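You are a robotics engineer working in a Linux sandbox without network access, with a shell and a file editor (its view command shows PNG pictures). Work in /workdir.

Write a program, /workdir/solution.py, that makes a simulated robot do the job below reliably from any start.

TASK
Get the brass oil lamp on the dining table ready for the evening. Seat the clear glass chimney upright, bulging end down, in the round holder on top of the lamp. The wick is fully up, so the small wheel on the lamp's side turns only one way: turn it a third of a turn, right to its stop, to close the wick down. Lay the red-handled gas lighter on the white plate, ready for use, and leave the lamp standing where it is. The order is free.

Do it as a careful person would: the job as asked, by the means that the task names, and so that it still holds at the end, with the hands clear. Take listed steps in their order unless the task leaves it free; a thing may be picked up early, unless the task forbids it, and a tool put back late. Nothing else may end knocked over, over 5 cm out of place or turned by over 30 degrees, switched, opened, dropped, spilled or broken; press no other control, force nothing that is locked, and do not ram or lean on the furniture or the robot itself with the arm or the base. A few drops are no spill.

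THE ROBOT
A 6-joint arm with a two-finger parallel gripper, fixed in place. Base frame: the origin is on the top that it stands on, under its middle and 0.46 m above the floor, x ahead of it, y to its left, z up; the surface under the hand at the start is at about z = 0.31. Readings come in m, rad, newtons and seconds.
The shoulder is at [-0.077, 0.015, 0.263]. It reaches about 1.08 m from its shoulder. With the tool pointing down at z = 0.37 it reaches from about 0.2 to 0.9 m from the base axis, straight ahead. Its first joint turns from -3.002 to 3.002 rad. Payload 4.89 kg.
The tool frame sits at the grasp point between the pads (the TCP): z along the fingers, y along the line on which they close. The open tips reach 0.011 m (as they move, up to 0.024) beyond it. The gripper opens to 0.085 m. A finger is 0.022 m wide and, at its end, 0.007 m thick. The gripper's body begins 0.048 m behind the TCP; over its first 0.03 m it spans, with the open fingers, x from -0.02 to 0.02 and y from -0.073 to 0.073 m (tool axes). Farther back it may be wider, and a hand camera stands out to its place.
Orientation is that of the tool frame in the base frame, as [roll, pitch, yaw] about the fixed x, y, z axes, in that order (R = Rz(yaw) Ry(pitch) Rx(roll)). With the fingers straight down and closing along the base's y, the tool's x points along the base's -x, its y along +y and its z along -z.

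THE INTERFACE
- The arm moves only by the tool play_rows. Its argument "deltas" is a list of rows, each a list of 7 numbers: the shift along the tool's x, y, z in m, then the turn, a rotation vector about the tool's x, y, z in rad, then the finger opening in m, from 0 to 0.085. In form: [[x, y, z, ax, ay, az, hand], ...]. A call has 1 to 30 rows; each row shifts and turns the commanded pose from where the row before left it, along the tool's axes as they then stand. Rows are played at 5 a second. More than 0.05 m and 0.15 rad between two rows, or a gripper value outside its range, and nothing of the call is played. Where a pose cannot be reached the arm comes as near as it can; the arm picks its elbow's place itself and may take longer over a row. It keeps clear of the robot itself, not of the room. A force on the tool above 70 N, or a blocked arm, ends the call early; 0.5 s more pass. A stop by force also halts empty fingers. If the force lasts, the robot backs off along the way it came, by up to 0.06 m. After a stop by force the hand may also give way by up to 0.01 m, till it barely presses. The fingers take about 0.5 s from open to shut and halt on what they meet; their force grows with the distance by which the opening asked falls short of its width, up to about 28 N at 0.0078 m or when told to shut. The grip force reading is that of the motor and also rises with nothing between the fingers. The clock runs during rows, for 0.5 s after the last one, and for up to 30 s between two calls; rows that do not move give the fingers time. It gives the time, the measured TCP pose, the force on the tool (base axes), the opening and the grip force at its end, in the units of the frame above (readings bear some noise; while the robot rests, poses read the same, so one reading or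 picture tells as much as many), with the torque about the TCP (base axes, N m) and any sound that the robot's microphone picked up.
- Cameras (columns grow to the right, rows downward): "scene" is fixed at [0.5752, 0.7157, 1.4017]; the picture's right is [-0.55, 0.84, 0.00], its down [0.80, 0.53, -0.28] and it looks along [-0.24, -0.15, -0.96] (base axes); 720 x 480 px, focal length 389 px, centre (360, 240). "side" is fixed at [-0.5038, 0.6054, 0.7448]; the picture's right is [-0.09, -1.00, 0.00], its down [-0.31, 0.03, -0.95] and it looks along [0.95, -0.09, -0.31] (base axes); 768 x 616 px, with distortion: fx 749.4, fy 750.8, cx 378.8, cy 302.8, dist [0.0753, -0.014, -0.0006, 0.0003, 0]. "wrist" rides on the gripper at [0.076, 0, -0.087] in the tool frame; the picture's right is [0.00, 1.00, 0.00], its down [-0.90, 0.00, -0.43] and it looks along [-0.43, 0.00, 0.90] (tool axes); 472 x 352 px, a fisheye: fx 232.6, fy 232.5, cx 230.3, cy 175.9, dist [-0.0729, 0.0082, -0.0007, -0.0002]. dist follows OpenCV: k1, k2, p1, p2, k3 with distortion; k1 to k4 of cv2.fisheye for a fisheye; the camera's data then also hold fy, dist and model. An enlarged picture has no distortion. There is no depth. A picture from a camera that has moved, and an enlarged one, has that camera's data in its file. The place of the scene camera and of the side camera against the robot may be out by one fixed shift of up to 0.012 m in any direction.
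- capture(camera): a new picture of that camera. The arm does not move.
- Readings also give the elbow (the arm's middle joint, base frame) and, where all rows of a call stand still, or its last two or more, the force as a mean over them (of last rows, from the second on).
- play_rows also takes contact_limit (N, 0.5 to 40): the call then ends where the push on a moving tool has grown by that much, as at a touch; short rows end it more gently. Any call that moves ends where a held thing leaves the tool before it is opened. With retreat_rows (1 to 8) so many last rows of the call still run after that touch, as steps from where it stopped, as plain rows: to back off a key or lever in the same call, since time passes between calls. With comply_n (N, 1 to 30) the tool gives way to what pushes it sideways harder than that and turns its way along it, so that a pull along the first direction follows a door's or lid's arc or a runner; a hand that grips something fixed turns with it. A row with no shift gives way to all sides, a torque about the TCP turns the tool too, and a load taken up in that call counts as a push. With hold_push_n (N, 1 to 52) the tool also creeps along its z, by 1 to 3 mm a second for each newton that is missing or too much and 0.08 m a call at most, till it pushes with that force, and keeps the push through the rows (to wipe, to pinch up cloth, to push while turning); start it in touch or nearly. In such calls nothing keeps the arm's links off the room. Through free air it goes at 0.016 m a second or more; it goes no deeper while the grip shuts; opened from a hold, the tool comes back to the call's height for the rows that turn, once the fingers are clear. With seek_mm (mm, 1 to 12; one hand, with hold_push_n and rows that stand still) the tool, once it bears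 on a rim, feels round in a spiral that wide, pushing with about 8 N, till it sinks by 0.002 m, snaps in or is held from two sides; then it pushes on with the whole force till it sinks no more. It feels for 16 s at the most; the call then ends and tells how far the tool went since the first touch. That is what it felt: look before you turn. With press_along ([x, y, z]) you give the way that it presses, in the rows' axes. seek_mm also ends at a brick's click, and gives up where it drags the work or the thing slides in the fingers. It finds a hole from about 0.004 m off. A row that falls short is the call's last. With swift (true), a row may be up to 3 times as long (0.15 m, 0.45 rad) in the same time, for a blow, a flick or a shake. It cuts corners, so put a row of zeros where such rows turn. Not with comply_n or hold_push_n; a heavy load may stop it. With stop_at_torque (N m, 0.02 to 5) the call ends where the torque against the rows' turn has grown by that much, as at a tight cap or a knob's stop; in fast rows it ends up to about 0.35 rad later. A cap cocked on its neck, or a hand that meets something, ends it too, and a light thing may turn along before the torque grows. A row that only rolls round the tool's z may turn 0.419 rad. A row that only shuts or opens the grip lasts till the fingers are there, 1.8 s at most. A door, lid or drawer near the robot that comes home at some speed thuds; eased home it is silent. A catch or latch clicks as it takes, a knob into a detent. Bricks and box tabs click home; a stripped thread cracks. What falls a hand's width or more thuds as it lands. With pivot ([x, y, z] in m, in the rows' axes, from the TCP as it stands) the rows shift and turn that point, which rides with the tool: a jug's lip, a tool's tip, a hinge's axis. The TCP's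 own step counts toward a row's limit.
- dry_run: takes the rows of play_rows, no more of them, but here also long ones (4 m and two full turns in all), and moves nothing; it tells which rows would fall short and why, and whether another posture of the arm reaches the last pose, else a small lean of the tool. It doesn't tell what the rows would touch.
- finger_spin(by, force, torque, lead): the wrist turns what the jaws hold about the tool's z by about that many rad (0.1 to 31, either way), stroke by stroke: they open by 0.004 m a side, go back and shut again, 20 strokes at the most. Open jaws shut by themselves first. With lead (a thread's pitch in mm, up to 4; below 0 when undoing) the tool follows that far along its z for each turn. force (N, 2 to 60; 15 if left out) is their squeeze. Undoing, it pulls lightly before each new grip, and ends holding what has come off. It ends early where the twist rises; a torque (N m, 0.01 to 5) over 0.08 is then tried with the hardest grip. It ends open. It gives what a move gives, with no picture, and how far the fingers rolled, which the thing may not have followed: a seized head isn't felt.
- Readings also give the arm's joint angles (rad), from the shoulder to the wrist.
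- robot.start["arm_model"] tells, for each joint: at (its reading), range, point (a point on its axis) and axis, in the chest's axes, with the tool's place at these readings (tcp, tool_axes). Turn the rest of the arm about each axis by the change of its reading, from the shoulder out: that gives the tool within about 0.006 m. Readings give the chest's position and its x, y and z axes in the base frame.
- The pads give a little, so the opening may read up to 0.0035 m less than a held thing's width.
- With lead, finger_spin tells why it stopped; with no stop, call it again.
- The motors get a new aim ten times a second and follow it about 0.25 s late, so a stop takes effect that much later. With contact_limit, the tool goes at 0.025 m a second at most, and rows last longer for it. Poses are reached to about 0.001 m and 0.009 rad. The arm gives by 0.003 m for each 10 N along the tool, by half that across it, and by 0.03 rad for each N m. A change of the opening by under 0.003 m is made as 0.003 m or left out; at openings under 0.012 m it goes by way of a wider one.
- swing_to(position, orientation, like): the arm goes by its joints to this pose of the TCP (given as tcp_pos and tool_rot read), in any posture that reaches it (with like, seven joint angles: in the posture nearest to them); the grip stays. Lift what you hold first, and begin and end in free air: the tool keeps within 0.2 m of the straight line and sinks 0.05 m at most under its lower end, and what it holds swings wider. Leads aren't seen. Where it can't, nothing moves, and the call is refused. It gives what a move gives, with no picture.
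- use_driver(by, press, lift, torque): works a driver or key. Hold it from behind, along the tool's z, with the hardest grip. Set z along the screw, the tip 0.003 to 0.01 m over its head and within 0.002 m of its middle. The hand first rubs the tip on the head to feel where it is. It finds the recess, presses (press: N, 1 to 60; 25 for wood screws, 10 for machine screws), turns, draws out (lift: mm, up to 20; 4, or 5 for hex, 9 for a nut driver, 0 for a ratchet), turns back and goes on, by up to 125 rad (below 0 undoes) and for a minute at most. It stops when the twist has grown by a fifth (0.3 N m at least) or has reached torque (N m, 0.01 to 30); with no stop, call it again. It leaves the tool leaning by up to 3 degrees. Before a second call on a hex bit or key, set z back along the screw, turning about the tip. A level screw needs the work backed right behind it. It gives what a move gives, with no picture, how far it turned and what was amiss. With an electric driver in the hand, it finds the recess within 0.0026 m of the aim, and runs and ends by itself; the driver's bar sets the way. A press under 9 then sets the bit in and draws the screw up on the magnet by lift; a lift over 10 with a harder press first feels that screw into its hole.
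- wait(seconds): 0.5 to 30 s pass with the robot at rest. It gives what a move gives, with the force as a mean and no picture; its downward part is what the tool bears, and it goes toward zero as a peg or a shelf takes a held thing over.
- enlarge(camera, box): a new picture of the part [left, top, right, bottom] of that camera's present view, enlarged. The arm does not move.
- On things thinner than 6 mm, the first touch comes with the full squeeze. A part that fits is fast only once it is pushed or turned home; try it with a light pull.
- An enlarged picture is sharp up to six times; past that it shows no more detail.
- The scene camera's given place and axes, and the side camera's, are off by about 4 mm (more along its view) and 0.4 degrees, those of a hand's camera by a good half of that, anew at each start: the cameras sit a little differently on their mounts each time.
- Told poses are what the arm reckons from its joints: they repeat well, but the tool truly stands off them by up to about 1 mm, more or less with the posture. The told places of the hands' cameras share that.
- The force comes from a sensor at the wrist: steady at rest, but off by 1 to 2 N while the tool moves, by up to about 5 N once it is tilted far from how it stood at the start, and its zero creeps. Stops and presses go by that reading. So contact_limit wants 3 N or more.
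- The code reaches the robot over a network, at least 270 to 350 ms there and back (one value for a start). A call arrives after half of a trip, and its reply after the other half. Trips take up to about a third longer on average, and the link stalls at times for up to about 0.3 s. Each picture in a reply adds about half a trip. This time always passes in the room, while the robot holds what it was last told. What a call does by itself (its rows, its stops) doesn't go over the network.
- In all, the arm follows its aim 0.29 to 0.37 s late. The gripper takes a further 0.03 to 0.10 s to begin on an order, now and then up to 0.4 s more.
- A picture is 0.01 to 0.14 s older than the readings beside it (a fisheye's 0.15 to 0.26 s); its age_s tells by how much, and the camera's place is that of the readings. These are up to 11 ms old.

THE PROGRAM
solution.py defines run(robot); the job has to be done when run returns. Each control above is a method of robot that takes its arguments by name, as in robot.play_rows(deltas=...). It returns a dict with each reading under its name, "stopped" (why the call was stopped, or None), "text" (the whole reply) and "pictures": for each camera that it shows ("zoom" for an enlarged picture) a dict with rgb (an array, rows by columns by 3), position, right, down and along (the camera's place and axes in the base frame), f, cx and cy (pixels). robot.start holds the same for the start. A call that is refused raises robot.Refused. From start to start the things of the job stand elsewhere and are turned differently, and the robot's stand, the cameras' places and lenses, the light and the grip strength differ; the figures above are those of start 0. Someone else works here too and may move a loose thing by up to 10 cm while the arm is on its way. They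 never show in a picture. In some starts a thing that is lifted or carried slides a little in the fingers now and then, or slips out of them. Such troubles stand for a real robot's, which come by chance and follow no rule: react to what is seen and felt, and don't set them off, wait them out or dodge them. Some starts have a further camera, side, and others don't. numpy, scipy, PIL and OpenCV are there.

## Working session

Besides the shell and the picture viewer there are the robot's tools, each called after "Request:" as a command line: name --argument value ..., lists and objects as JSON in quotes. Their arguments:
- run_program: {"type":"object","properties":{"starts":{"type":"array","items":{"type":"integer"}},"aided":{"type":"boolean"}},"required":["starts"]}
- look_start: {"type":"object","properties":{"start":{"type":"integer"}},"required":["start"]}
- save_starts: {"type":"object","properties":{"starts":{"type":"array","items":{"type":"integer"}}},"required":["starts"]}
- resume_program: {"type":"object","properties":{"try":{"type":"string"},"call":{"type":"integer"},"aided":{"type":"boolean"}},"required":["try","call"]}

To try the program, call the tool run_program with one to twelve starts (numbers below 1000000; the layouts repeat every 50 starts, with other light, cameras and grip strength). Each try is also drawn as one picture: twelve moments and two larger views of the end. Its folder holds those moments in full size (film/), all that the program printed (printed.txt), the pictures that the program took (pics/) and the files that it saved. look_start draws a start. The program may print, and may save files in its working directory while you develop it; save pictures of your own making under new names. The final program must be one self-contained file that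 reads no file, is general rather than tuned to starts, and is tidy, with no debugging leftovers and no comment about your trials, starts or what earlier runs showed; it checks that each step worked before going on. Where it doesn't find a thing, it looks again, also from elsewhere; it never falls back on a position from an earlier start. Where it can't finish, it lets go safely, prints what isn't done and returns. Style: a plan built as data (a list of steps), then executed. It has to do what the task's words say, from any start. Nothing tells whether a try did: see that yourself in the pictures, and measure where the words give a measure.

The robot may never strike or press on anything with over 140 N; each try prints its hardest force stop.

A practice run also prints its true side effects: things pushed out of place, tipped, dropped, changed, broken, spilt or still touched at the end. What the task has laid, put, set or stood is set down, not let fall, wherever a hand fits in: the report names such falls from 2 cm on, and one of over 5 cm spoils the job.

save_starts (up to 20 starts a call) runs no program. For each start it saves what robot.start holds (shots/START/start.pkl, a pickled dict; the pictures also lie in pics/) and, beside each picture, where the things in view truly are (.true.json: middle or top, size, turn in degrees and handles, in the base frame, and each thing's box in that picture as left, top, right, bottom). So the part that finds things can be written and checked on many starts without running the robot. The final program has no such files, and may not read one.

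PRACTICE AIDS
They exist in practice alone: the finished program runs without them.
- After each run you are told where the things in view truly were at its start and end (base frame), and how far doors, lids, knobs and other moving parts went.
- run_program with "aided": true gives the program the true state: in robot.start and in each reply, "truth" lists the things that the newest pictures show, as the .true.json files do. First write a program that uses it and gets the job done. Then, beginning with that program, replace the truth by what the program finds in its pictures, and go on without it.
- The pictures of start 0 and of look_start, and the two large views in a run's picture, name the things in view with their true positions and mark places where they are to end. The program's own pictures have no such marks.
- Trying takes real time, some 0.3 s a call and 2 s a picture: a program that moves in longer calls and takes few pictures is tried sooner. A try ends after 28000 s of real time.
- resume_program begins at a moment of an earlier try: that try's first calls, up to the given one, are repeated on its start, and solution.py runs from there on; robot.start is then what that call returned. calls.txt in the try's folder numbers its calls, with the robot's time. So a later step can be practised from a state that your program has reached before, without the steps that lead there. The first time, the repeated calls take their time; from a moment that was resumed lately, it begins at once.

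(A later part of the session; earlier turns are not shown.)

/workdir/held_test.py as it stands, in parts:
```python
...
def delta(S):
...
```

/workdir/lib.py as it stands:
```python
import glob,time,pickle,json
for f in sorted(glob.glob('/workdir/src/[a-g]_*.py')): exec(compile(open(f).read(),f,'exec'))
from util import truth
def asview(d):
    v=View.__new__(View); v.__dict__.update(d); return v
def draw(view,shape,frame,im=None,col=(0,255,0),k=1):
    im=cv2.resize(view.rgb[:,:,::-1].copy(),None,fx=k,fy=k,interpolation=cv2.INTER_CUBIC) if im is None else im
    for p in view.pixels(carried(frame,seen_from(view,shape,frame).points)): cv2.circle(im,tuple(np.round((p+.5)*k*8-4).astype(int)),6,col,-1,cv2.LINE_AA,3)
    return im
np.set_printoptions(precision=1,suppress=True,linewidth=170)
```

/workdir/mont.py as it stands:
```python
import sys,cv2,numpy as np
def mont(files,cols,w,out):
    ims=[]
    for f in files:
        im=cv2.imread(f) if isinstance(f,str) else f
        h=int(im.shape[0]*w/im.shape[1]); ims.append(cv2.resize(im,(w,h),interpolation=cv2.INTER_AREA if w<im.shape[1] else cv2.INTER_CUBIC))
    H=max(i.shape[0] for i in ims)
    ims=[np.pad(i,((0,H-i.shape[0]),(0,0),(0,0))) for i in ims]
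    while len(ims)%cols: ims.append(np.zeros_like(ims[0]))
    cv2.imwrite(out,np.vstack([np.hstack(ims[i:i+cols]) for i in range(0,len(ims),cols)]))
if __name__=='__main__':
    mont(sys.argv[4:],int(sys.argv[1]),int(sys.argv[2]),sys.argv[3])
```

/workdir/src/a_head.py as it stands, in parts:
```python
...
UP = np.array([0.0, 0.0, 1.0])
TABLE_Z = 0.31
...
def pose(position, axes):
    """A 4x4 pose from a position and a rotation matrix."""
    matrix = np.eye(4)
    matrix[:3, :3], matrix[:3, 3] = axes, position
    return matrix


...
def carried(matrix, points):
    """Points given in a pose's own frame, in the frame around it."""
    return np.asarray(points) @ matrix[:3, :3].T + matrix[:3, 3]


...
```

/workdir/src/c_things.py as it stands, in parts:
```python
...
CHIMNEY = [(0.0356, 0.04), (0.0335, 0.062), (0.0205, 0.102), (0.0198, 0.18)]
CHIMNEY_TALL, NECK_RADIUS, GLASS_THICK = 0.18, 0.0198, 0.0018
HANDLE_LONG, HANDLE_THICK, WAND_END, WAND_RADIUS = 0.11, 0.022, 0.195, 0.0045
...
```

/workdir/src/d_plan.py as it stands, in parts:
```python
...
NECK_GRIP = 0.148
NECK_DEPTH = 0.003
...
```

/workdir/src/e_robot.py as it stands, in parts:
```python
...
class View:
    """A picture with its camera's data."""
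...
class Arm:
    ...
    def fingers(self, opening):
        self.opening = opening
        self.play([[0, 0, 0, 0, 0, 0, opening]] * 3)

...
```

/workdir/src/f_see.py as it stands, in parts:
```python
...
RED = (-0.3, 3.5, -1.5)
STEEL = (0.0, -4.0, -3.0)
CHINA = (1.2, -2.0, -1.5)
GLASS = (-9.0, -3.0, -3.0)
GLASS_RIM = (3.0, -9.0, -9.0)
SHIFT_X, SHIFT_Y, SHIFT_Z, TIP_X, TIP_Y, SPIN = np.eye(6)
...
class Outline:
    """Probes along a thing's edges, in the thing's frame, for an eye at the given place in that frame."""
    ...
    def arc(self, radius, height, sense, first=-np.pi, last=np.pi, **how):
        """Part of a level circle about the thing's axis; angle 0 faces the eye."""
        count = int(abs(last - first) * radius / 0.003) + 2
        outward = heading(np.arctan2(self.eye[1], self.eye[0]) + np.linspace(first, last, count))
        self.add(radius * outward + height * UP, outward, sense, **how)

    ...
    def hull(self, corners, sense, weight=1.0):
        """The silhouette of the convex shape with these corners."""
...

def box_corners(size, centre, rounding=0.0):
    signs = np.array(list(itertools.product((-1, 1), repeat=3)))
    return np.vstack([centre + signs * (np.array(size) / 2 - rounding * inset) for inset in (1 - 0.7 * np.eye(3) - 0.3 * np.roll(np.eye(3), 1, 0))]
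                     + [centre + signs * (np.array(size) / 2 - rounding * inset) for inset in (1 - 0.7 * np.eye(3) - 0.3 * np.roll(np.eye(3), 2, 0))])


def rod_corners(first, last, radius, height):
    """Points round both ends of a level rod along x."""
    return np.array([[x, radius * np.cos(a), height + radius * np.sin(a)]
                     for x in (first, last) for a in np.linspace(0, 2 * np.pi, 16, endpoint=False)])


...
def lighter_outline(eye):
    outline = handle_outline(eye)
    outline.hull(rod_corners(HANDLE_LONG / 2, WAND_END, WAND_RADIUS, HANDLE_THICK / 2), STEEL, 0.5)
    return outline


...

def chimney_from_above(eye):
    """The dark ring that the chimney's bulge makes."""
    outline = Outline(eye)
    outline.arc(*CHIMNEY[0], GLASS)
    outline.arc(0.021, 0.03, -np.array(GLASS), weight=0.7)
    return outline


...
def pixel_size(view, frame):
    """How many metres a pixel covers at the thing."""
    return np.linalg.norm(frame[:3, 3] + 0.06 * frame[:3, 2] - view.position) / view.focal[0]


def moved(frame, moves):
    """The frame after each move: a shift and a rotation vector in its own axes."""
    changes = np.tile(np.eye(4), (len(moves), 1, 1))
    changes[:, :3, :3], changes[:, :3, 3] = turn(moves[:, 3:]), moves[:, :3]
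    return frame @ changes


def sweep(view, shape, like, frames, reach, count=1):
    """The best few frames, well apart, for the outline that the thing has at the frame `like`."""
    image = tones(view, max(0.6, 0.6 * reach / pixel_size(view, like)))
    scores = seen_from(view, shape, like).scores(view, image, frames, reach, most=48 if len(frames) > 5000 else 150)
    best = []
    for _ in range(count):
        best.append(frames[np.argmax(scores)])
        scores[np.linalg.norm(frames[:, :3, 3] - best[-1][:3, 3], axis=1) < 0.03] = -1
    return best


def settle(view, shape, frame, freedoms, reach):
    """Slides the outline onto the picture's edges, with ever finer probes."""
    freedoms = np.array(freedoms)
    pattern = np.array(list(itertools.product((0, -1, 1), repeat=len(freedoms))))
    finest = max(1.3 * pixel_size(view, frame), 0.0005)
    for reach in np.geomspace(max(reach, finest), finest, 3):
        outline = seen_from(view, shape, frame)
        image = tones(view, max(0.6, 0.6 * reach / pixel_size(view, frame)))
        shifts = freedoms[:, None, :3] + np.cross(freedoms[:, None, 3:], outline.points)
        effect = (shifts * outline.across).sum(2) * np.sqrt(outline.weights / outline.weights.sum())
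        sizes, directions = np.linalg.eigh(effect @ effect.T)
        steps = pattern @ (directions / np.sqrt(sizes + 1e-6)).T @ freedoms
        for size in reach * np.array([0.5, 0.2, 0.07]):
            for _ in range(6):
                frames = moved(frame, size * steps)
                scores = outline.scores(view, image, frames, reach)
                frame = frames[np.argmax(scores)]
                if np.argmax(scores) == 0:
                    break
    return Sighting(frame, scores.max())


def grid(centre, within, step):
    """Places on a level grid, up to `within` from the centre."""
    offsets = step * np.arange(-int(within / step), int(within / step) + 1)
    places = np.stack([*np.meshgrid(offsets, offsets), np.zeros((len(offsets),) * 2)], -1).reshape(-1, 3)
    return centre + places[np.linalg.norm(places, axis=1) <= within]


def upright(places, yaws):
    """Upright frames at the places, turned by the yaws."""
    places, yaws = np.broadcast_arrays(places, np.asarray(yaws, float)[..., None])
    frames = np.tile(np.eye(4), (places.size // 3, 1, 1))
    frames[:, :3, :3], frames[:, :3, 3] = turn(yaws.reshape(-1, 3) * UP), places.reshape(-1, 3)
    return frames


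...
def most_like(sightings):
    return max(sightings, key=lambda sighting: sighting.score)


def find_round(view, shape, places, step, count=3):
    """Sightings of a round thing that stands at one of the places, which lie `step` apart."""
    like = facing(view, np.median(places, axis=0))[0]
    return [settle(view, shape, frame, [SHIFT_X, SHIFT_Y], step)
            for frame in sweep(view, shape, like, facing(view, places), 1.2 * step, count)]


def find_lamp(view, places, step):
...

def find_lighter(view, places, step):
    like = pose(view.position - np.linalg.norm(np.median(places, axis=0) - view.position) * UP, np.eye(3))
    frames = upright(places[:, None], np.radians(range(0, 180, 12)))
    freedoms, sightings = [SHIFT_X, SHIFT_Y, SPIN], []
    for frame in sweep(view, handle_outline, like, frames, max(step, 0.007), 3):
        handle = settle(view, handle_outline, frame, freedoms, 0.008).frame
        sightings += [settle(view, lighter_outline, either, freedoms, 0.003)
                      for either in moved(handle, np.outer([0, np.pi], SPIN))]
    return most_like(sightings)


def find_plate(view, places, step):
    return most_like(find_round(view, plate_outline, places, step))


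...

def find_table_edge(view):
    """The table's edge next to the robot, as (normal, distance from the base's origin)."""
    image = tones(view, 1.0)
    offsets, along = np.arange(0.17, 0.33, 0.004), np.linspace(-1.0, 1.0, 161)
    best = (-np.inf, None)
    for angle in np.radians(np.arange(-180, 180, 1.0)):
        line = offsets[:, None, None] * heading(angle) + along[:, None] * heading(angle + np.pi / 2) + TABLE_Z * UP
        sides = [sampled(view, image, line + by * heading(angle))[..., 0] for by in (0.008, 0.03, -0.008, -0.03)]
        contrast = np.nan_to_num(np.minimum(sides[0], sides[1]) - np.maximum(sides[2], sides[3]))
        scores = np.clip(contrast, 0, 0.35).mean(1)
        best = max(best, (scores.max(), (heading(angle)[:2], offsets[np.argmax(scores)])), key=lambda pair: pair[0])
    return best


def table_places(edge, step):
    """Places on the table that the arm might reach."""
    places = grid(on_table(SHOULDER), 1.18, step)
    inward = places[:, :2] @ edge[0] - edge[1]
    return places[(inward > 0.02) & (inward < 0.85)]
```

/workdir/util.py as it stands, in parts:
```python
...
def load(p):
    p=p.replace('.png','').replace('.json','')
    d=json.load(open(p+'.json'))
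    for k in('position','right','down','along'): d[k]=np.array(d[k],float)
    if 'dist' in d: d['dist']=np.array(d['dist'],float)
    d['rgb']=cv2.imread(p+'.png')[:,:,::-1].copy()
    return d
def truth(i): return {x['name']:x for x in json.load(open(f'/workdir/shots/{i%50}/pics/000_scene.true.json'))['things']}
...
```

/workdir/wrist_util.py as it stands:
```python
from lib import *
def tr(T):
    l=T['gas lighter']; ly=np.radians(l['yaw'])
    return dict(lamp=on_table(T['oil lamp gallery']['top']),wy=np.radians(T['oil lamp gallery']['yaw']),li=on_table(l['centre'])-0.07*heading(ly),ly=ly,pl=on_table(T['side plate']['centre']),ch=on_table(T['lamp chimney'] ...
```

View /workdir/m.png

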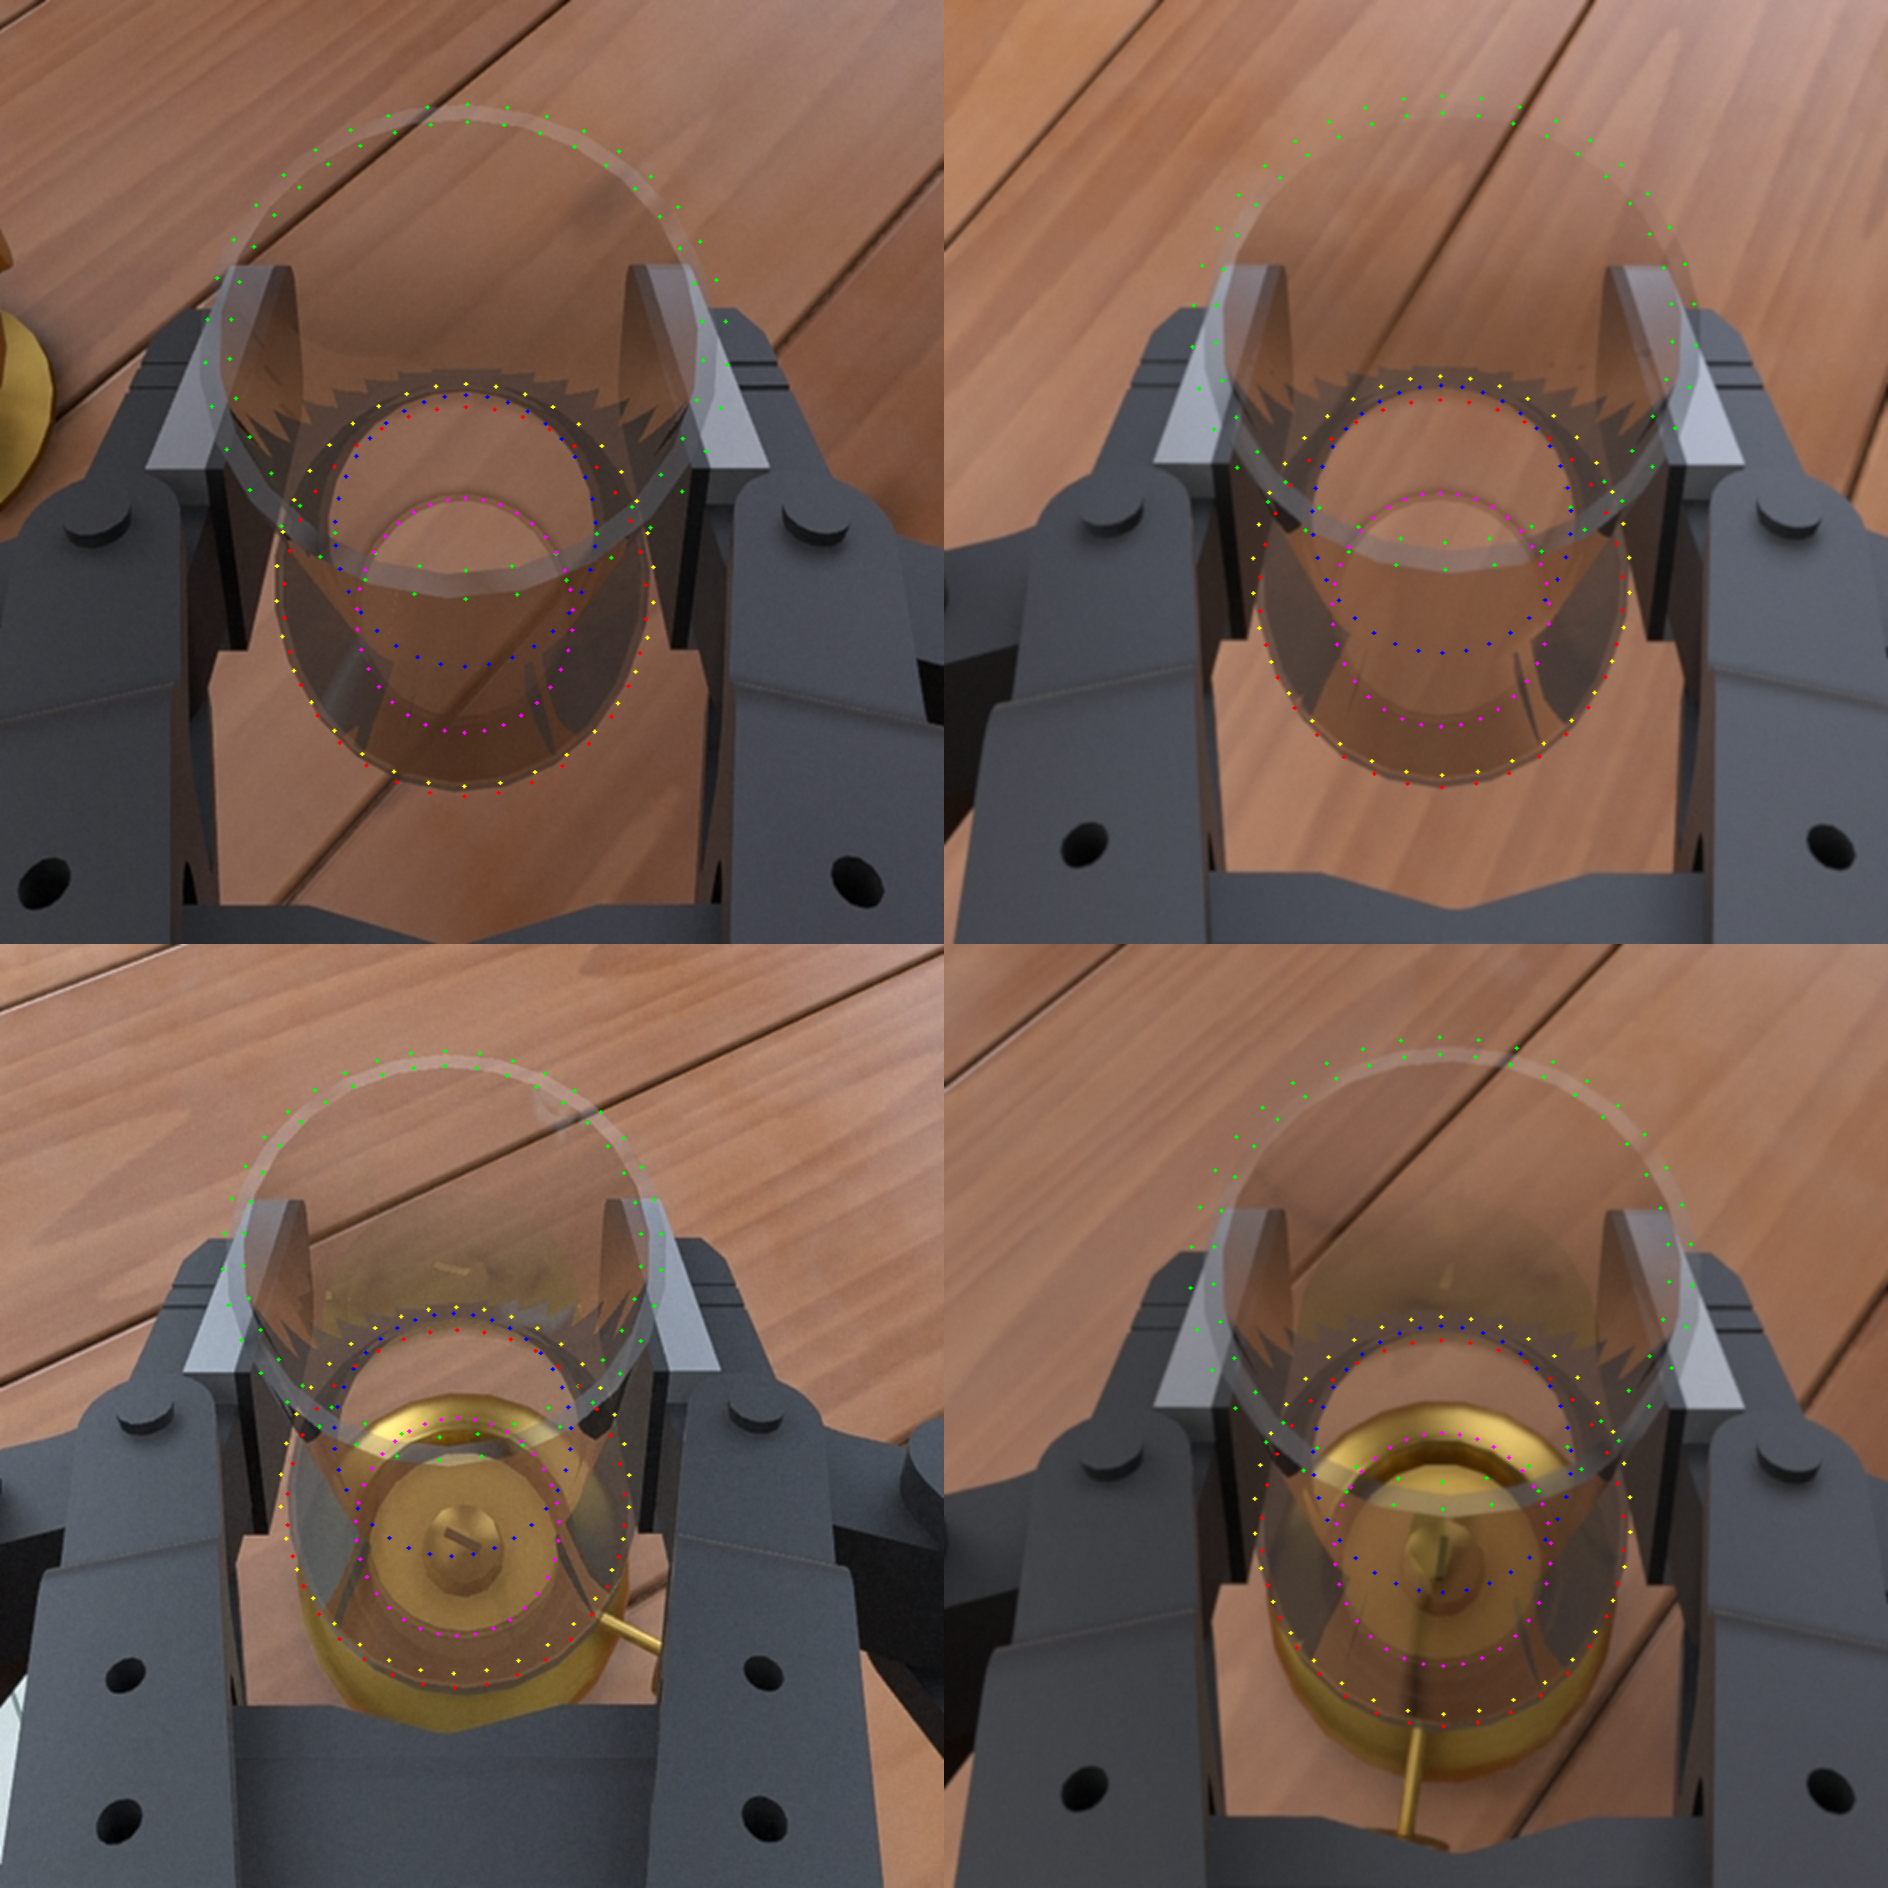

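```bash
cd /workdir && python3 - <<'EOF'
p='src/f_see.py'; s=open(p).read()
s=s.replace('''def chimney_from_above(eye):''','''def held_chimney_outline(eye):
    """The edges of a held chimney that the fingers leave free: rim, inside of the neck and bulge."""
    outline = Outline(eye)
    for first, last in ((-0.9, 0.9), (2.1, 2 * np.pi - 2.1)):
        outline.arc(NECK_RADIUS, CHIMNEY_TALL, GLASS_RIM, first, last)
        outline.arc(NECK_RADIUS - GLASS_THICK, CHIMNEY_TALL, -np.array(GLASS_RIM), first, last)
    outline.arc(CHIMNEY[2][0] - GLASS_THICK, CHIMNEY[2][1], -np.array(GLASS), 1.8, 2 * np.pi - 1.8, weight=1.5)
    outline.arc(0.035, 0.048, GLASS, -1.2, 1.2)
    return outline


def chimney_from_above(eye):''')
s=s.replace('''def find_table_edge(view):''','''def find_held_chimney(view, frame):
    """The chimney in the hand, which may have slid down from the frame or tipped between the fingers."""
    moves = [ahead * SHIFT_X + up * SHIFT_Z + tip * (TIP_Y - CHIMNEY_TALL * SHIFT_X)
             for ahead, up, tip in itertools.product(np.arange(-0.014, 0.0141, 0.001), np.arange(-0.028, 0.0061, 0.001),
                                                     np.arange(-0.24, 0.241, 0.012))]
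    return most_like(settle(view, held_chimney_outline, start, [SHIFT_X, SHIFT_Y, SHIFT_Z, TIP_X, TIP_Y], 0.001)
                     for start in sweep(view, held_chimney_outline, frame, moved(frame, np.array(moves)), 0.001, 5, 0.004))


def find_table_edge(view):''')
s=s.replace('''def sweep(view, shape, like, frames, reach, count=1):''','''def sweep(view, shape, like, frames, reach, count=1, apart=0.03):''')
s=s.replace('''axis=1) < 0.03] = -1''','''axis=1) < apart] = -1''')
open(p,'w').write(s)
EOF
cat > held3.py <<'EOF'
from held_test import *
ims=[]
for d in sorted(glob.glob('runs/006_*')):
    S=pickle.load(open(d+'/shots.pkl','rb')); dl=delta(S)
    for s in S:
        v=asview(s['view']); tag=s['tag']; R=s['tool'][:3,:3]; v.position=v.position+R@dl
        c=s['truth']['lamp chimney']
        if tag in('ch_held','ch_over'):
            yaw=np.arctan2(R[1,2],R[0,2]); f=upright(s['tool'][:3,3]+NECK_DEPTH*R[:,2]-NECK_GRIP*UP,yaw)[0]
            t0=time.time(); r=find_held_chimney(v,f)
            e=carried(r.frame,0.09*UP)-c['centre']
            print(d,tag,'centre err',1000*e@f[:3,:3],'foot',1000*(r.place-f[:3,3])@f[:3,:3],'axis',np.degrees(r.frame[:3,2]@f[:3,:3])[:2],'score %.2f'%r.score,c['tilt'],'%.1f'%(time.time()-t0))
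            ims.append(draw(v,held_chimney_outline,r.frame))
mont(ims,4,480,'m.png')
EOF
python3 held3.py
```

```text
runs/006_start11 ch_held centre err [-0.5  0.2  0.9] foot [ 2.7  0.9 -6.2] axis [-3.4 -0.4] score 0.70 3 0.7
runs/006_start11 ch_over centre err [-0.7 -0.   0.7] foot [ 2.2  0.5 -6.2] axis [-3.2 -0.3] score 0.65 3 0.7
runs/006_start21 ch_held centre err [-0.3 -0.1  0. ] foot [0.2 0.7 0.4] axis [ 0. -0.] score 0.59 0 0.7
runs/006_start21 ch_over centre err [-0.9 -0.1 -0.4] foot [-0.3  1.3 -0.1] axis [ 0.3 -0.4] score 0.64 0 0.6
runs/006_start33 ch_held centre err [0.3 0.6 0.3] foot [ 1.3 -0.4  0.2] axis [-0.3  0. ] score 0.71 0 0.7
runs/006_start33 ch_over centre err [-0.5 -0.1  0.2] foot [0.1 0.5 0.2] axis [ 0.1 -0.3] score 0.67 0 0.7
runs/006_start8 ch_held centre err [-0.4 -0.9  1.2] foot [-1.6 -1.9  1.2] axis [0.6 0.6] score 0.70 1 0.7
runs/006_start8 ch_over centre err [-1.5 -1.2  1.1] foot [-1.7 -2.   1.9] axis [0.4 0.6] score 0.65 0 0.7
```

```bash
cd /workdir && nproc && cat > neg_test.py <<'EOF'
from held_test import *
from multiprocessing import Pool
cv2.setNumThreads(1)
def scene(i):
    s=pickle.load(open(f'shots/{i}/start.pkl','rb')); v=View(s['pictures']['scene']); t=tr(truth(i))
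    sc,edge=find_table_edge(v)
    def ex(step,p,r): P=table_places(edge,step); return P[np.linalg.norm(P-p,axis=1)>r]
    return [find_lamp(v,ex(0.007,t['lamp'],0.13),0.007).score,find_lighter(v,ex(0.009,t['li'],0.15),0.009).score,find_plate(v,ex(0.01,t['pl'],0.1),0.01).score,
       most_like(find_round(v,chimney_from_above,ex(0.0035,t['ch'],0.08),0.0035,4)).score]
def wrist(d):
    S=pickle.load(open(d+'/shots.pkl','rb')); out=[]; rng=np.random.default_rng(0)
    for s in S:
        v=asview(s['view']); t=tr(s['truth'])
        if not s['tag'].endswith(('wide','li_done','li_held','s_lamp')): continue
        c=v.position+v.axes[:,2]*(v.position[2]-0.36)/max(-v.axes[2,2],0.5); c[2]=TABLE_Z
        def ex(step,p,r):
            P=grid(c,0.13,step); P=P[np.linalg.norm(P-p,axis=1)>r]; return P
        row=[]
        for fn,step,p,r in((find_lamp,0.005,t['lamp'],0.1),(find_lighter,0.007,t['li'],0.13),(find_plate,0.007,t['pl'],0.07),(find_chimney,0.003,t['ch'],0.07)):
            P=ex(step,p,r)
            if len(P)<50: row.append(0); continue
            q=fn(v,P,step); row.append(q.score if np.linalg.norm(q.place-p)>0.04 else 0)
        out.append((s['tag'],row))
    return out
with Pool(4) as p:
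    R=np.array(p.map(scene,range(0,50,2))); np.set_printoptions(precision=2); print('scene lamp lighter plate chim'); print(np.median(R,0),R.max(0))
    W=sum(p.map(wrist,sorted(glob.glob('runs/006_*'))),[])
    for tag in sorted({w[0] for w in W}): print(tag,np.max([w[1] for w in W if w[0]==tag],0))
EOF
OMP_NUM_THREADS=1 python3 neg_test.py; head -c 1500 runs/006_start8/calls.txt; ls runs/006_start8/pics | head -12; ls runs/006_start8/pics | wc -l
```

```text
2
scene lamp lighter plate chim
[0.14 0.26 0.17 0.39] [0.16 0.32 0.3  0.53]
ch_wide [0.11 0.14 0.09 0.2 ]
lamp_wide [0.12 0.19 0.1  0.28]
li_done [0.16 0.12 0.09 0.23]
li_held [0.15 0.14 0.2  0.25]
li_wide [0.16 0.1  0.13 0.28]
pl_wide [0.21 0.25 0.11 0.24]
s_lamp [0.06 0.07 0.05 0.16]
1 0.2 s enlarge
2 0.7 s enlarge
3 5.2 s play_rows
4 5.5 s enlarge
5 12.6 s play_rows
6 16.8 s play_rows
7 17.1 s enlarge
8 17.6 s capture
9 20.2 s play_rows
10 27.3 s play_rows
11 30.1 s play_rows
12 30.4 s enlarge
13 32.7 s play_rows
14 34.6 s play_rows
15 36.6 s play_rows
16 37.9 s wait
17 39.2 s wait
18 40.5 s wait
19 46.2 s play_rows
20 47.5 s wait
21 48.8 s wait
22 50.2 s wait
23 51.9 s play_rows
24 54.5 s play_rows
25 56.2 s play_rows
26 57.5 s wait
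27 58.8 s wait
28 60.1 s wait
29 66.3 s play_rows
30 67.6 s wait
31 68.9 s wait
32 70.2 s wait
33 72.0 s play_rows
34 74.5 s play_rows
35 76.2 s play_rows
36 77.5 s wait
37 78.8 s wait
38 80.1 s wait
39 86.3 s play_rows
40 87.7 s wait
41 89.0 s wait
42 90.3 s wait
43 92.1 s play_rows
44 94.6 s play_rows
45 96.4 s play_rows
46 97.7 s wait
47 99.0 s wait
48 100.3 s wait
49 104.1 s play_rows
50 105.5 s wait
51 106.8 s wait
52 108.1 s wait
53 109.8 s play_rows
54 111.1 s wait
55 112.4 s wait
56 113.7 s wait
57 115.2 s play_rows
58 116.5 s wait
59 117.8 s wait
60 119.1 s wait
61 120.6 s play_rows
62 121.9 s wait
63 123.3 s wait
64 124.6 s wait
65 126.1 s play_rows
66 127.4 s wait
67 128.8 s wait
68 130.1 s wait
69 131.9 s play_rows
70 134.0 s play_rows
71 135.7 s play_rows
72 137.0 s wait
73 138.3 s wait
74 139.7 s wait
75 141.2 s play_rows
76 142.5 s wait
77 143.8 s wait
78 145.1 s wait
79 146.7 s play_rows
80 148.0 s wait
81 149.3 s wait
82 150.6 s wait
83 152.2 s play_rows
84 153.6 s wait
85 154.9 s wait
86 156.2 s wait
87 157000_scene.json
000_scene.png
000_side.json
000_side.png
000_wrist.json
000_wrist.png
001_zoom.json
001_zoom.png
002_zoom.json
002_zoom.png
005_zoom.json
005_zoom.png
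42
```

```bash
cd /workdir && python3 - <<'EOF'
p='src/f_see.py'; s=open(p).read()
s=s.replace('''def settle(view, shape, frame, freedoms, reach):''','''def settle(view, shape, frame, freedoms, reach, finest=0.0005):''')
s=s.replace('''    finest = max(1.3 * pixel_size(view, frame), 0.0005)''','''    finest = max(1.3 * pixel_size(view, frame), finest)''')
s=s.replace('''freedoms, 0.008).frame''','''freedoms, 0.008, 0.0025).frame''')
s=s.replace('''either, freedoms, 0.003)''','''either, freedoms, 0.003, 0.0025)''')
i=s.index('def box_corners'); j=s.index('def rod_corners')
s=s[:i]+'''def box_corners(size, centre, rounding=0.0):
    """Points round the corners of a box with rounded edges."""
    signs = np.array(list(itertools.product((-1, 1), repeat=3)))
    return np.vstack([centre + signs * (np.array(size) / 2 - rounding * np.array(inset))
                      for inset in itertools.permutations((0.3, 0.7, 1.0))])


'''+s[j:]
open(p,'w').write(s)
EOF
grep -n "def box_corners" -A6 src/f_see.py; python3 wrist_test.py | grep -E "li|runs"; OMP_NUM_THREADS=1 python3 neg_test.py
```

```text
94:def box_corners(size, centre, rounding=0.0):
95-    """Points round the corners of a box with rounded edges."""
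96-    signs = np.array(list(itertools.product((-1, 1), repeat=3)))
97-    return np.vstack([centre + signs * (np.array(size) / 2 - rounding * np.array(inset))
98-                      for inset in itertools.permutations((0.3, 0.7, 1.0))])
99-
100-
runs/006_start11
  li_wide   err [ 0.7 -0.7] tool [0.6 0.8 0.2] yaw 0.2 score 0.43 0.5s
  li        err [-37.2  -5.7] tool [-35.3   1.2 -12.8] yaw 0.2 score 0.39 0.5s
runs/006_start19
  li_wide   err [3.5 0.8] tool [ 3.3 -1.5  0.4] yaw -0.9 score 0.45 0.5s
  li        err [ 4.3 -0.4] tool [ 4.3 -0.6  0.1] yaw -1.0 score 0.43 0.6s
runs/006_start21
  li_wide   err [-42.   -9.9] tool [-43.2   0.1   0.1] yaw -0.4 score 0.39 0.5s
  li        err [-43.7 -10.4] tool [-45.    0.1   0.1] yaw -0.5 score 0.38 0.5s
runs/006_start29
  li_wide   err [ 3.4 20.3] tool [-15.9   0.8  13.1] yaw 1.6 score 0.34 0.5s
  li        err [ 3.  20.9] tool [-16.3   1.4  13.4] yaw 1.8 score 0.35 0.5s
runs/006_start33
  li_wide   err [-6.5 -1.7] tool [ 5.  -1.7 -4.2] yaw -0.3 score 0.43 0.6s
  li        err [-7.1 -1.2] tool [ 5.5 -1.2 -4.6] yaw -0.1 score 0.39 0.6s
runs/006_start8
  li_wide   err [-2.7 -1.7] tool [ 2.3 -1.7 -1.3] yaw 0.1 score 0.42 0.4s
  li        err [-2.  -1.2] tool [ 1.7 -1.2 -1. ] yaw 0.2 score 0.44 0.5s
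scene lamp lighter plate chim
[0.14 0.26 0.17 0.39] [0.16 0.32 0.3  0.53]
ch_wide [0.11 0.14 0.09 0.2 ]
lamp_wide [0.12 0.21 0.1  0.28]
li_done [0.16 0.13 0.09 0.23]
li_held [0.15 0.19 0.2  0.25]
li_wide [0.16 0.18 0.13 0.28]
pl_wide [0.21 0.3  0.11 0.24]
s_lamp [0.06 0.09 0.05 0.16]
```

```bash
cd /workdir && python3 - <<'EOF'
p='src/f_see.py'; s=open(p).read()
s=s.replace('''STEEL = (0.0, -4.0, -3.0)
''','''STEEL = (0.0, -4.0, -3.0)
TRIGGER = (-0.5, -2.5, 0.0)
''')
s=s.replace('''    outline.hull(rod_corners(HANDLE_LONG / 2, WAND_END, WAND_RADIUS, HANDLE_THICK / 2), STEEL, 0.5)
''','''    outline.hull(rod_corners(HANDLE_LONG / 2, WAND_END, WAND_RADIUS, HANDLE_THICK / 2), STEEL, 0.5)
    outline.hull(box_corners((0.028, 0.014, 0.006), (0.028, 0, HANDLE_THICK + 0.003), 0.001), TRIGGER)
''')
i=s.index('def find_lighter'); j=s.index('def find_plate')
s=s[:i]+'''def find_lighter(view, places, step):
    like = pose(view.position - np.linalg.norm(np.median(places, axis=0) - view.position) * UP, np.eye(3))
    frames = upright(places[:, None], np.radians(range(0, 180, 12)))
    freedoms, sightings = [SHIFT_X, SHIFT_Y, SPIN], []
    for frame in sweep(view, handle_outline, like, frames, max(step, 0.007), 3):
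        handle = settle(view, handle_outline, frame, freedoms, 0.008, 0.0025).frame
        for either in moved(handle, np.outer([0, np.pi], SPIN)):
            lengthwise = moved(either, np.outer(np.arange(-0.06, 0.06, 0.002), SHIFT_X))
            best = sweep(view, lighter_outline, either, lengthwise, max(0.003, pixel_size(view, either)))[0]
            sightings.append(settle(view, lighter_outline, best, freedoms, 0.003, 0.002))
    return most_like(sightings)


'''+s[j:]
open(p,'w').write(s)
EOF
python3 wrist_test.py | grep -E "li|runs"; OMP_NUM_THREADS=1 python3 neg_test.py; OMP_NUM_THREADS=1 python3 scene_test.py | tail -4
```

```text
runs/006_start11
  li_wide   err [ 1.  -0.5] tool [0.8 0.6 0.3] yaw 0.2 score 0.44 0.6s
  li        err [ 1.1 -0.8] tool [0.9 0.9 0.3] yaw 0.1 score 0.42 0.7s
runs/006_start19
  li_wide   err [-3.5  2.9] tool [-4.1 -2.1  0.6] yaw -0.8 score 0.43 0.6s
  li        err [-4.3  2.4] tool [-4.7 -1.3  0.4] yaw -0.7 score 0.41 0.7s
runs/006_start21
  li_wide   err [2.8 0.3] tool [ 2.8  0.3 -0. ] yaw -0.4 score 0.40 0.7s
  li        err [2.6 0. ] tool [ 2.5  0.6 -0. ] yaw -0.5 score 0.40 0.6s
runs/006_start29
  li_wide   err [ 3.2 16.9] tool [-13.2   0.4  11. ] yaw 1.5 score 0.34 0.6s
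  li        err [ 3.1 18.3] tool [-14.3   0.8  11.8] yaw 1.7 score 0.35 0.6s
runs/006_start33
  li_wide   err [-5.5 -1.5] tool [ 4.2 -1.5 -3.5] yaw -0.2 score 0.35 0.6s
  li        err [ 6.8 -1. ] tool [-5.2 -1.1  4.4] yaw 0.2 score 0.29 0.6s
runs/006_start8
  li_wide   err [-0.3 -1.8] tool [ 0.2 -1.8 -0.1] yaw -0.1 score 0.36 0.6s
  li        err [ 1.2 -1.3] tool [-1.  -1.3  0.6] yaw 0.2 score 0.39 0.7s
scene lamp lighter plate chim
[0.14 0.2  0.17 0.39] [0.16 0.23 0.3  0.53]
ch_wide [0.11 0.12 0.09 0.2 ]
lamp_wide [0.12 0.16 0.1  0.28]
li_done [0.16 0.13 0.09 0.23]
li_held [0.15 0.2  0.2  0.25]
li_wide [0.16 0.15 0.13 0.28]
pl_wide [0.21 0.19 0.11 0.24]
s_lamp [0.06 0.08 0.05 0.16]
edge(a,d,s) lamp(e,yaw,s) lighter(e,yaw,s) plate(e,s) chim(e,s,s2) time
[-45.  222.    9.1   0.5 -34.8  35.9   0.3  -1.2  44.8   0.3  41.6   0.4  54.8  26.6   3.8]
[ 90.  242.   16.7   9.    0.   44.5   2.9   0.4  49.    2.3  54.7   2.1  71.6  38.8   4.4]
[ 91.  266.   21.1  19.1   1.1  61.1   8.1   1.3  52.2   5.7  61.1   6.9  79.2  52.9   4.8]
```

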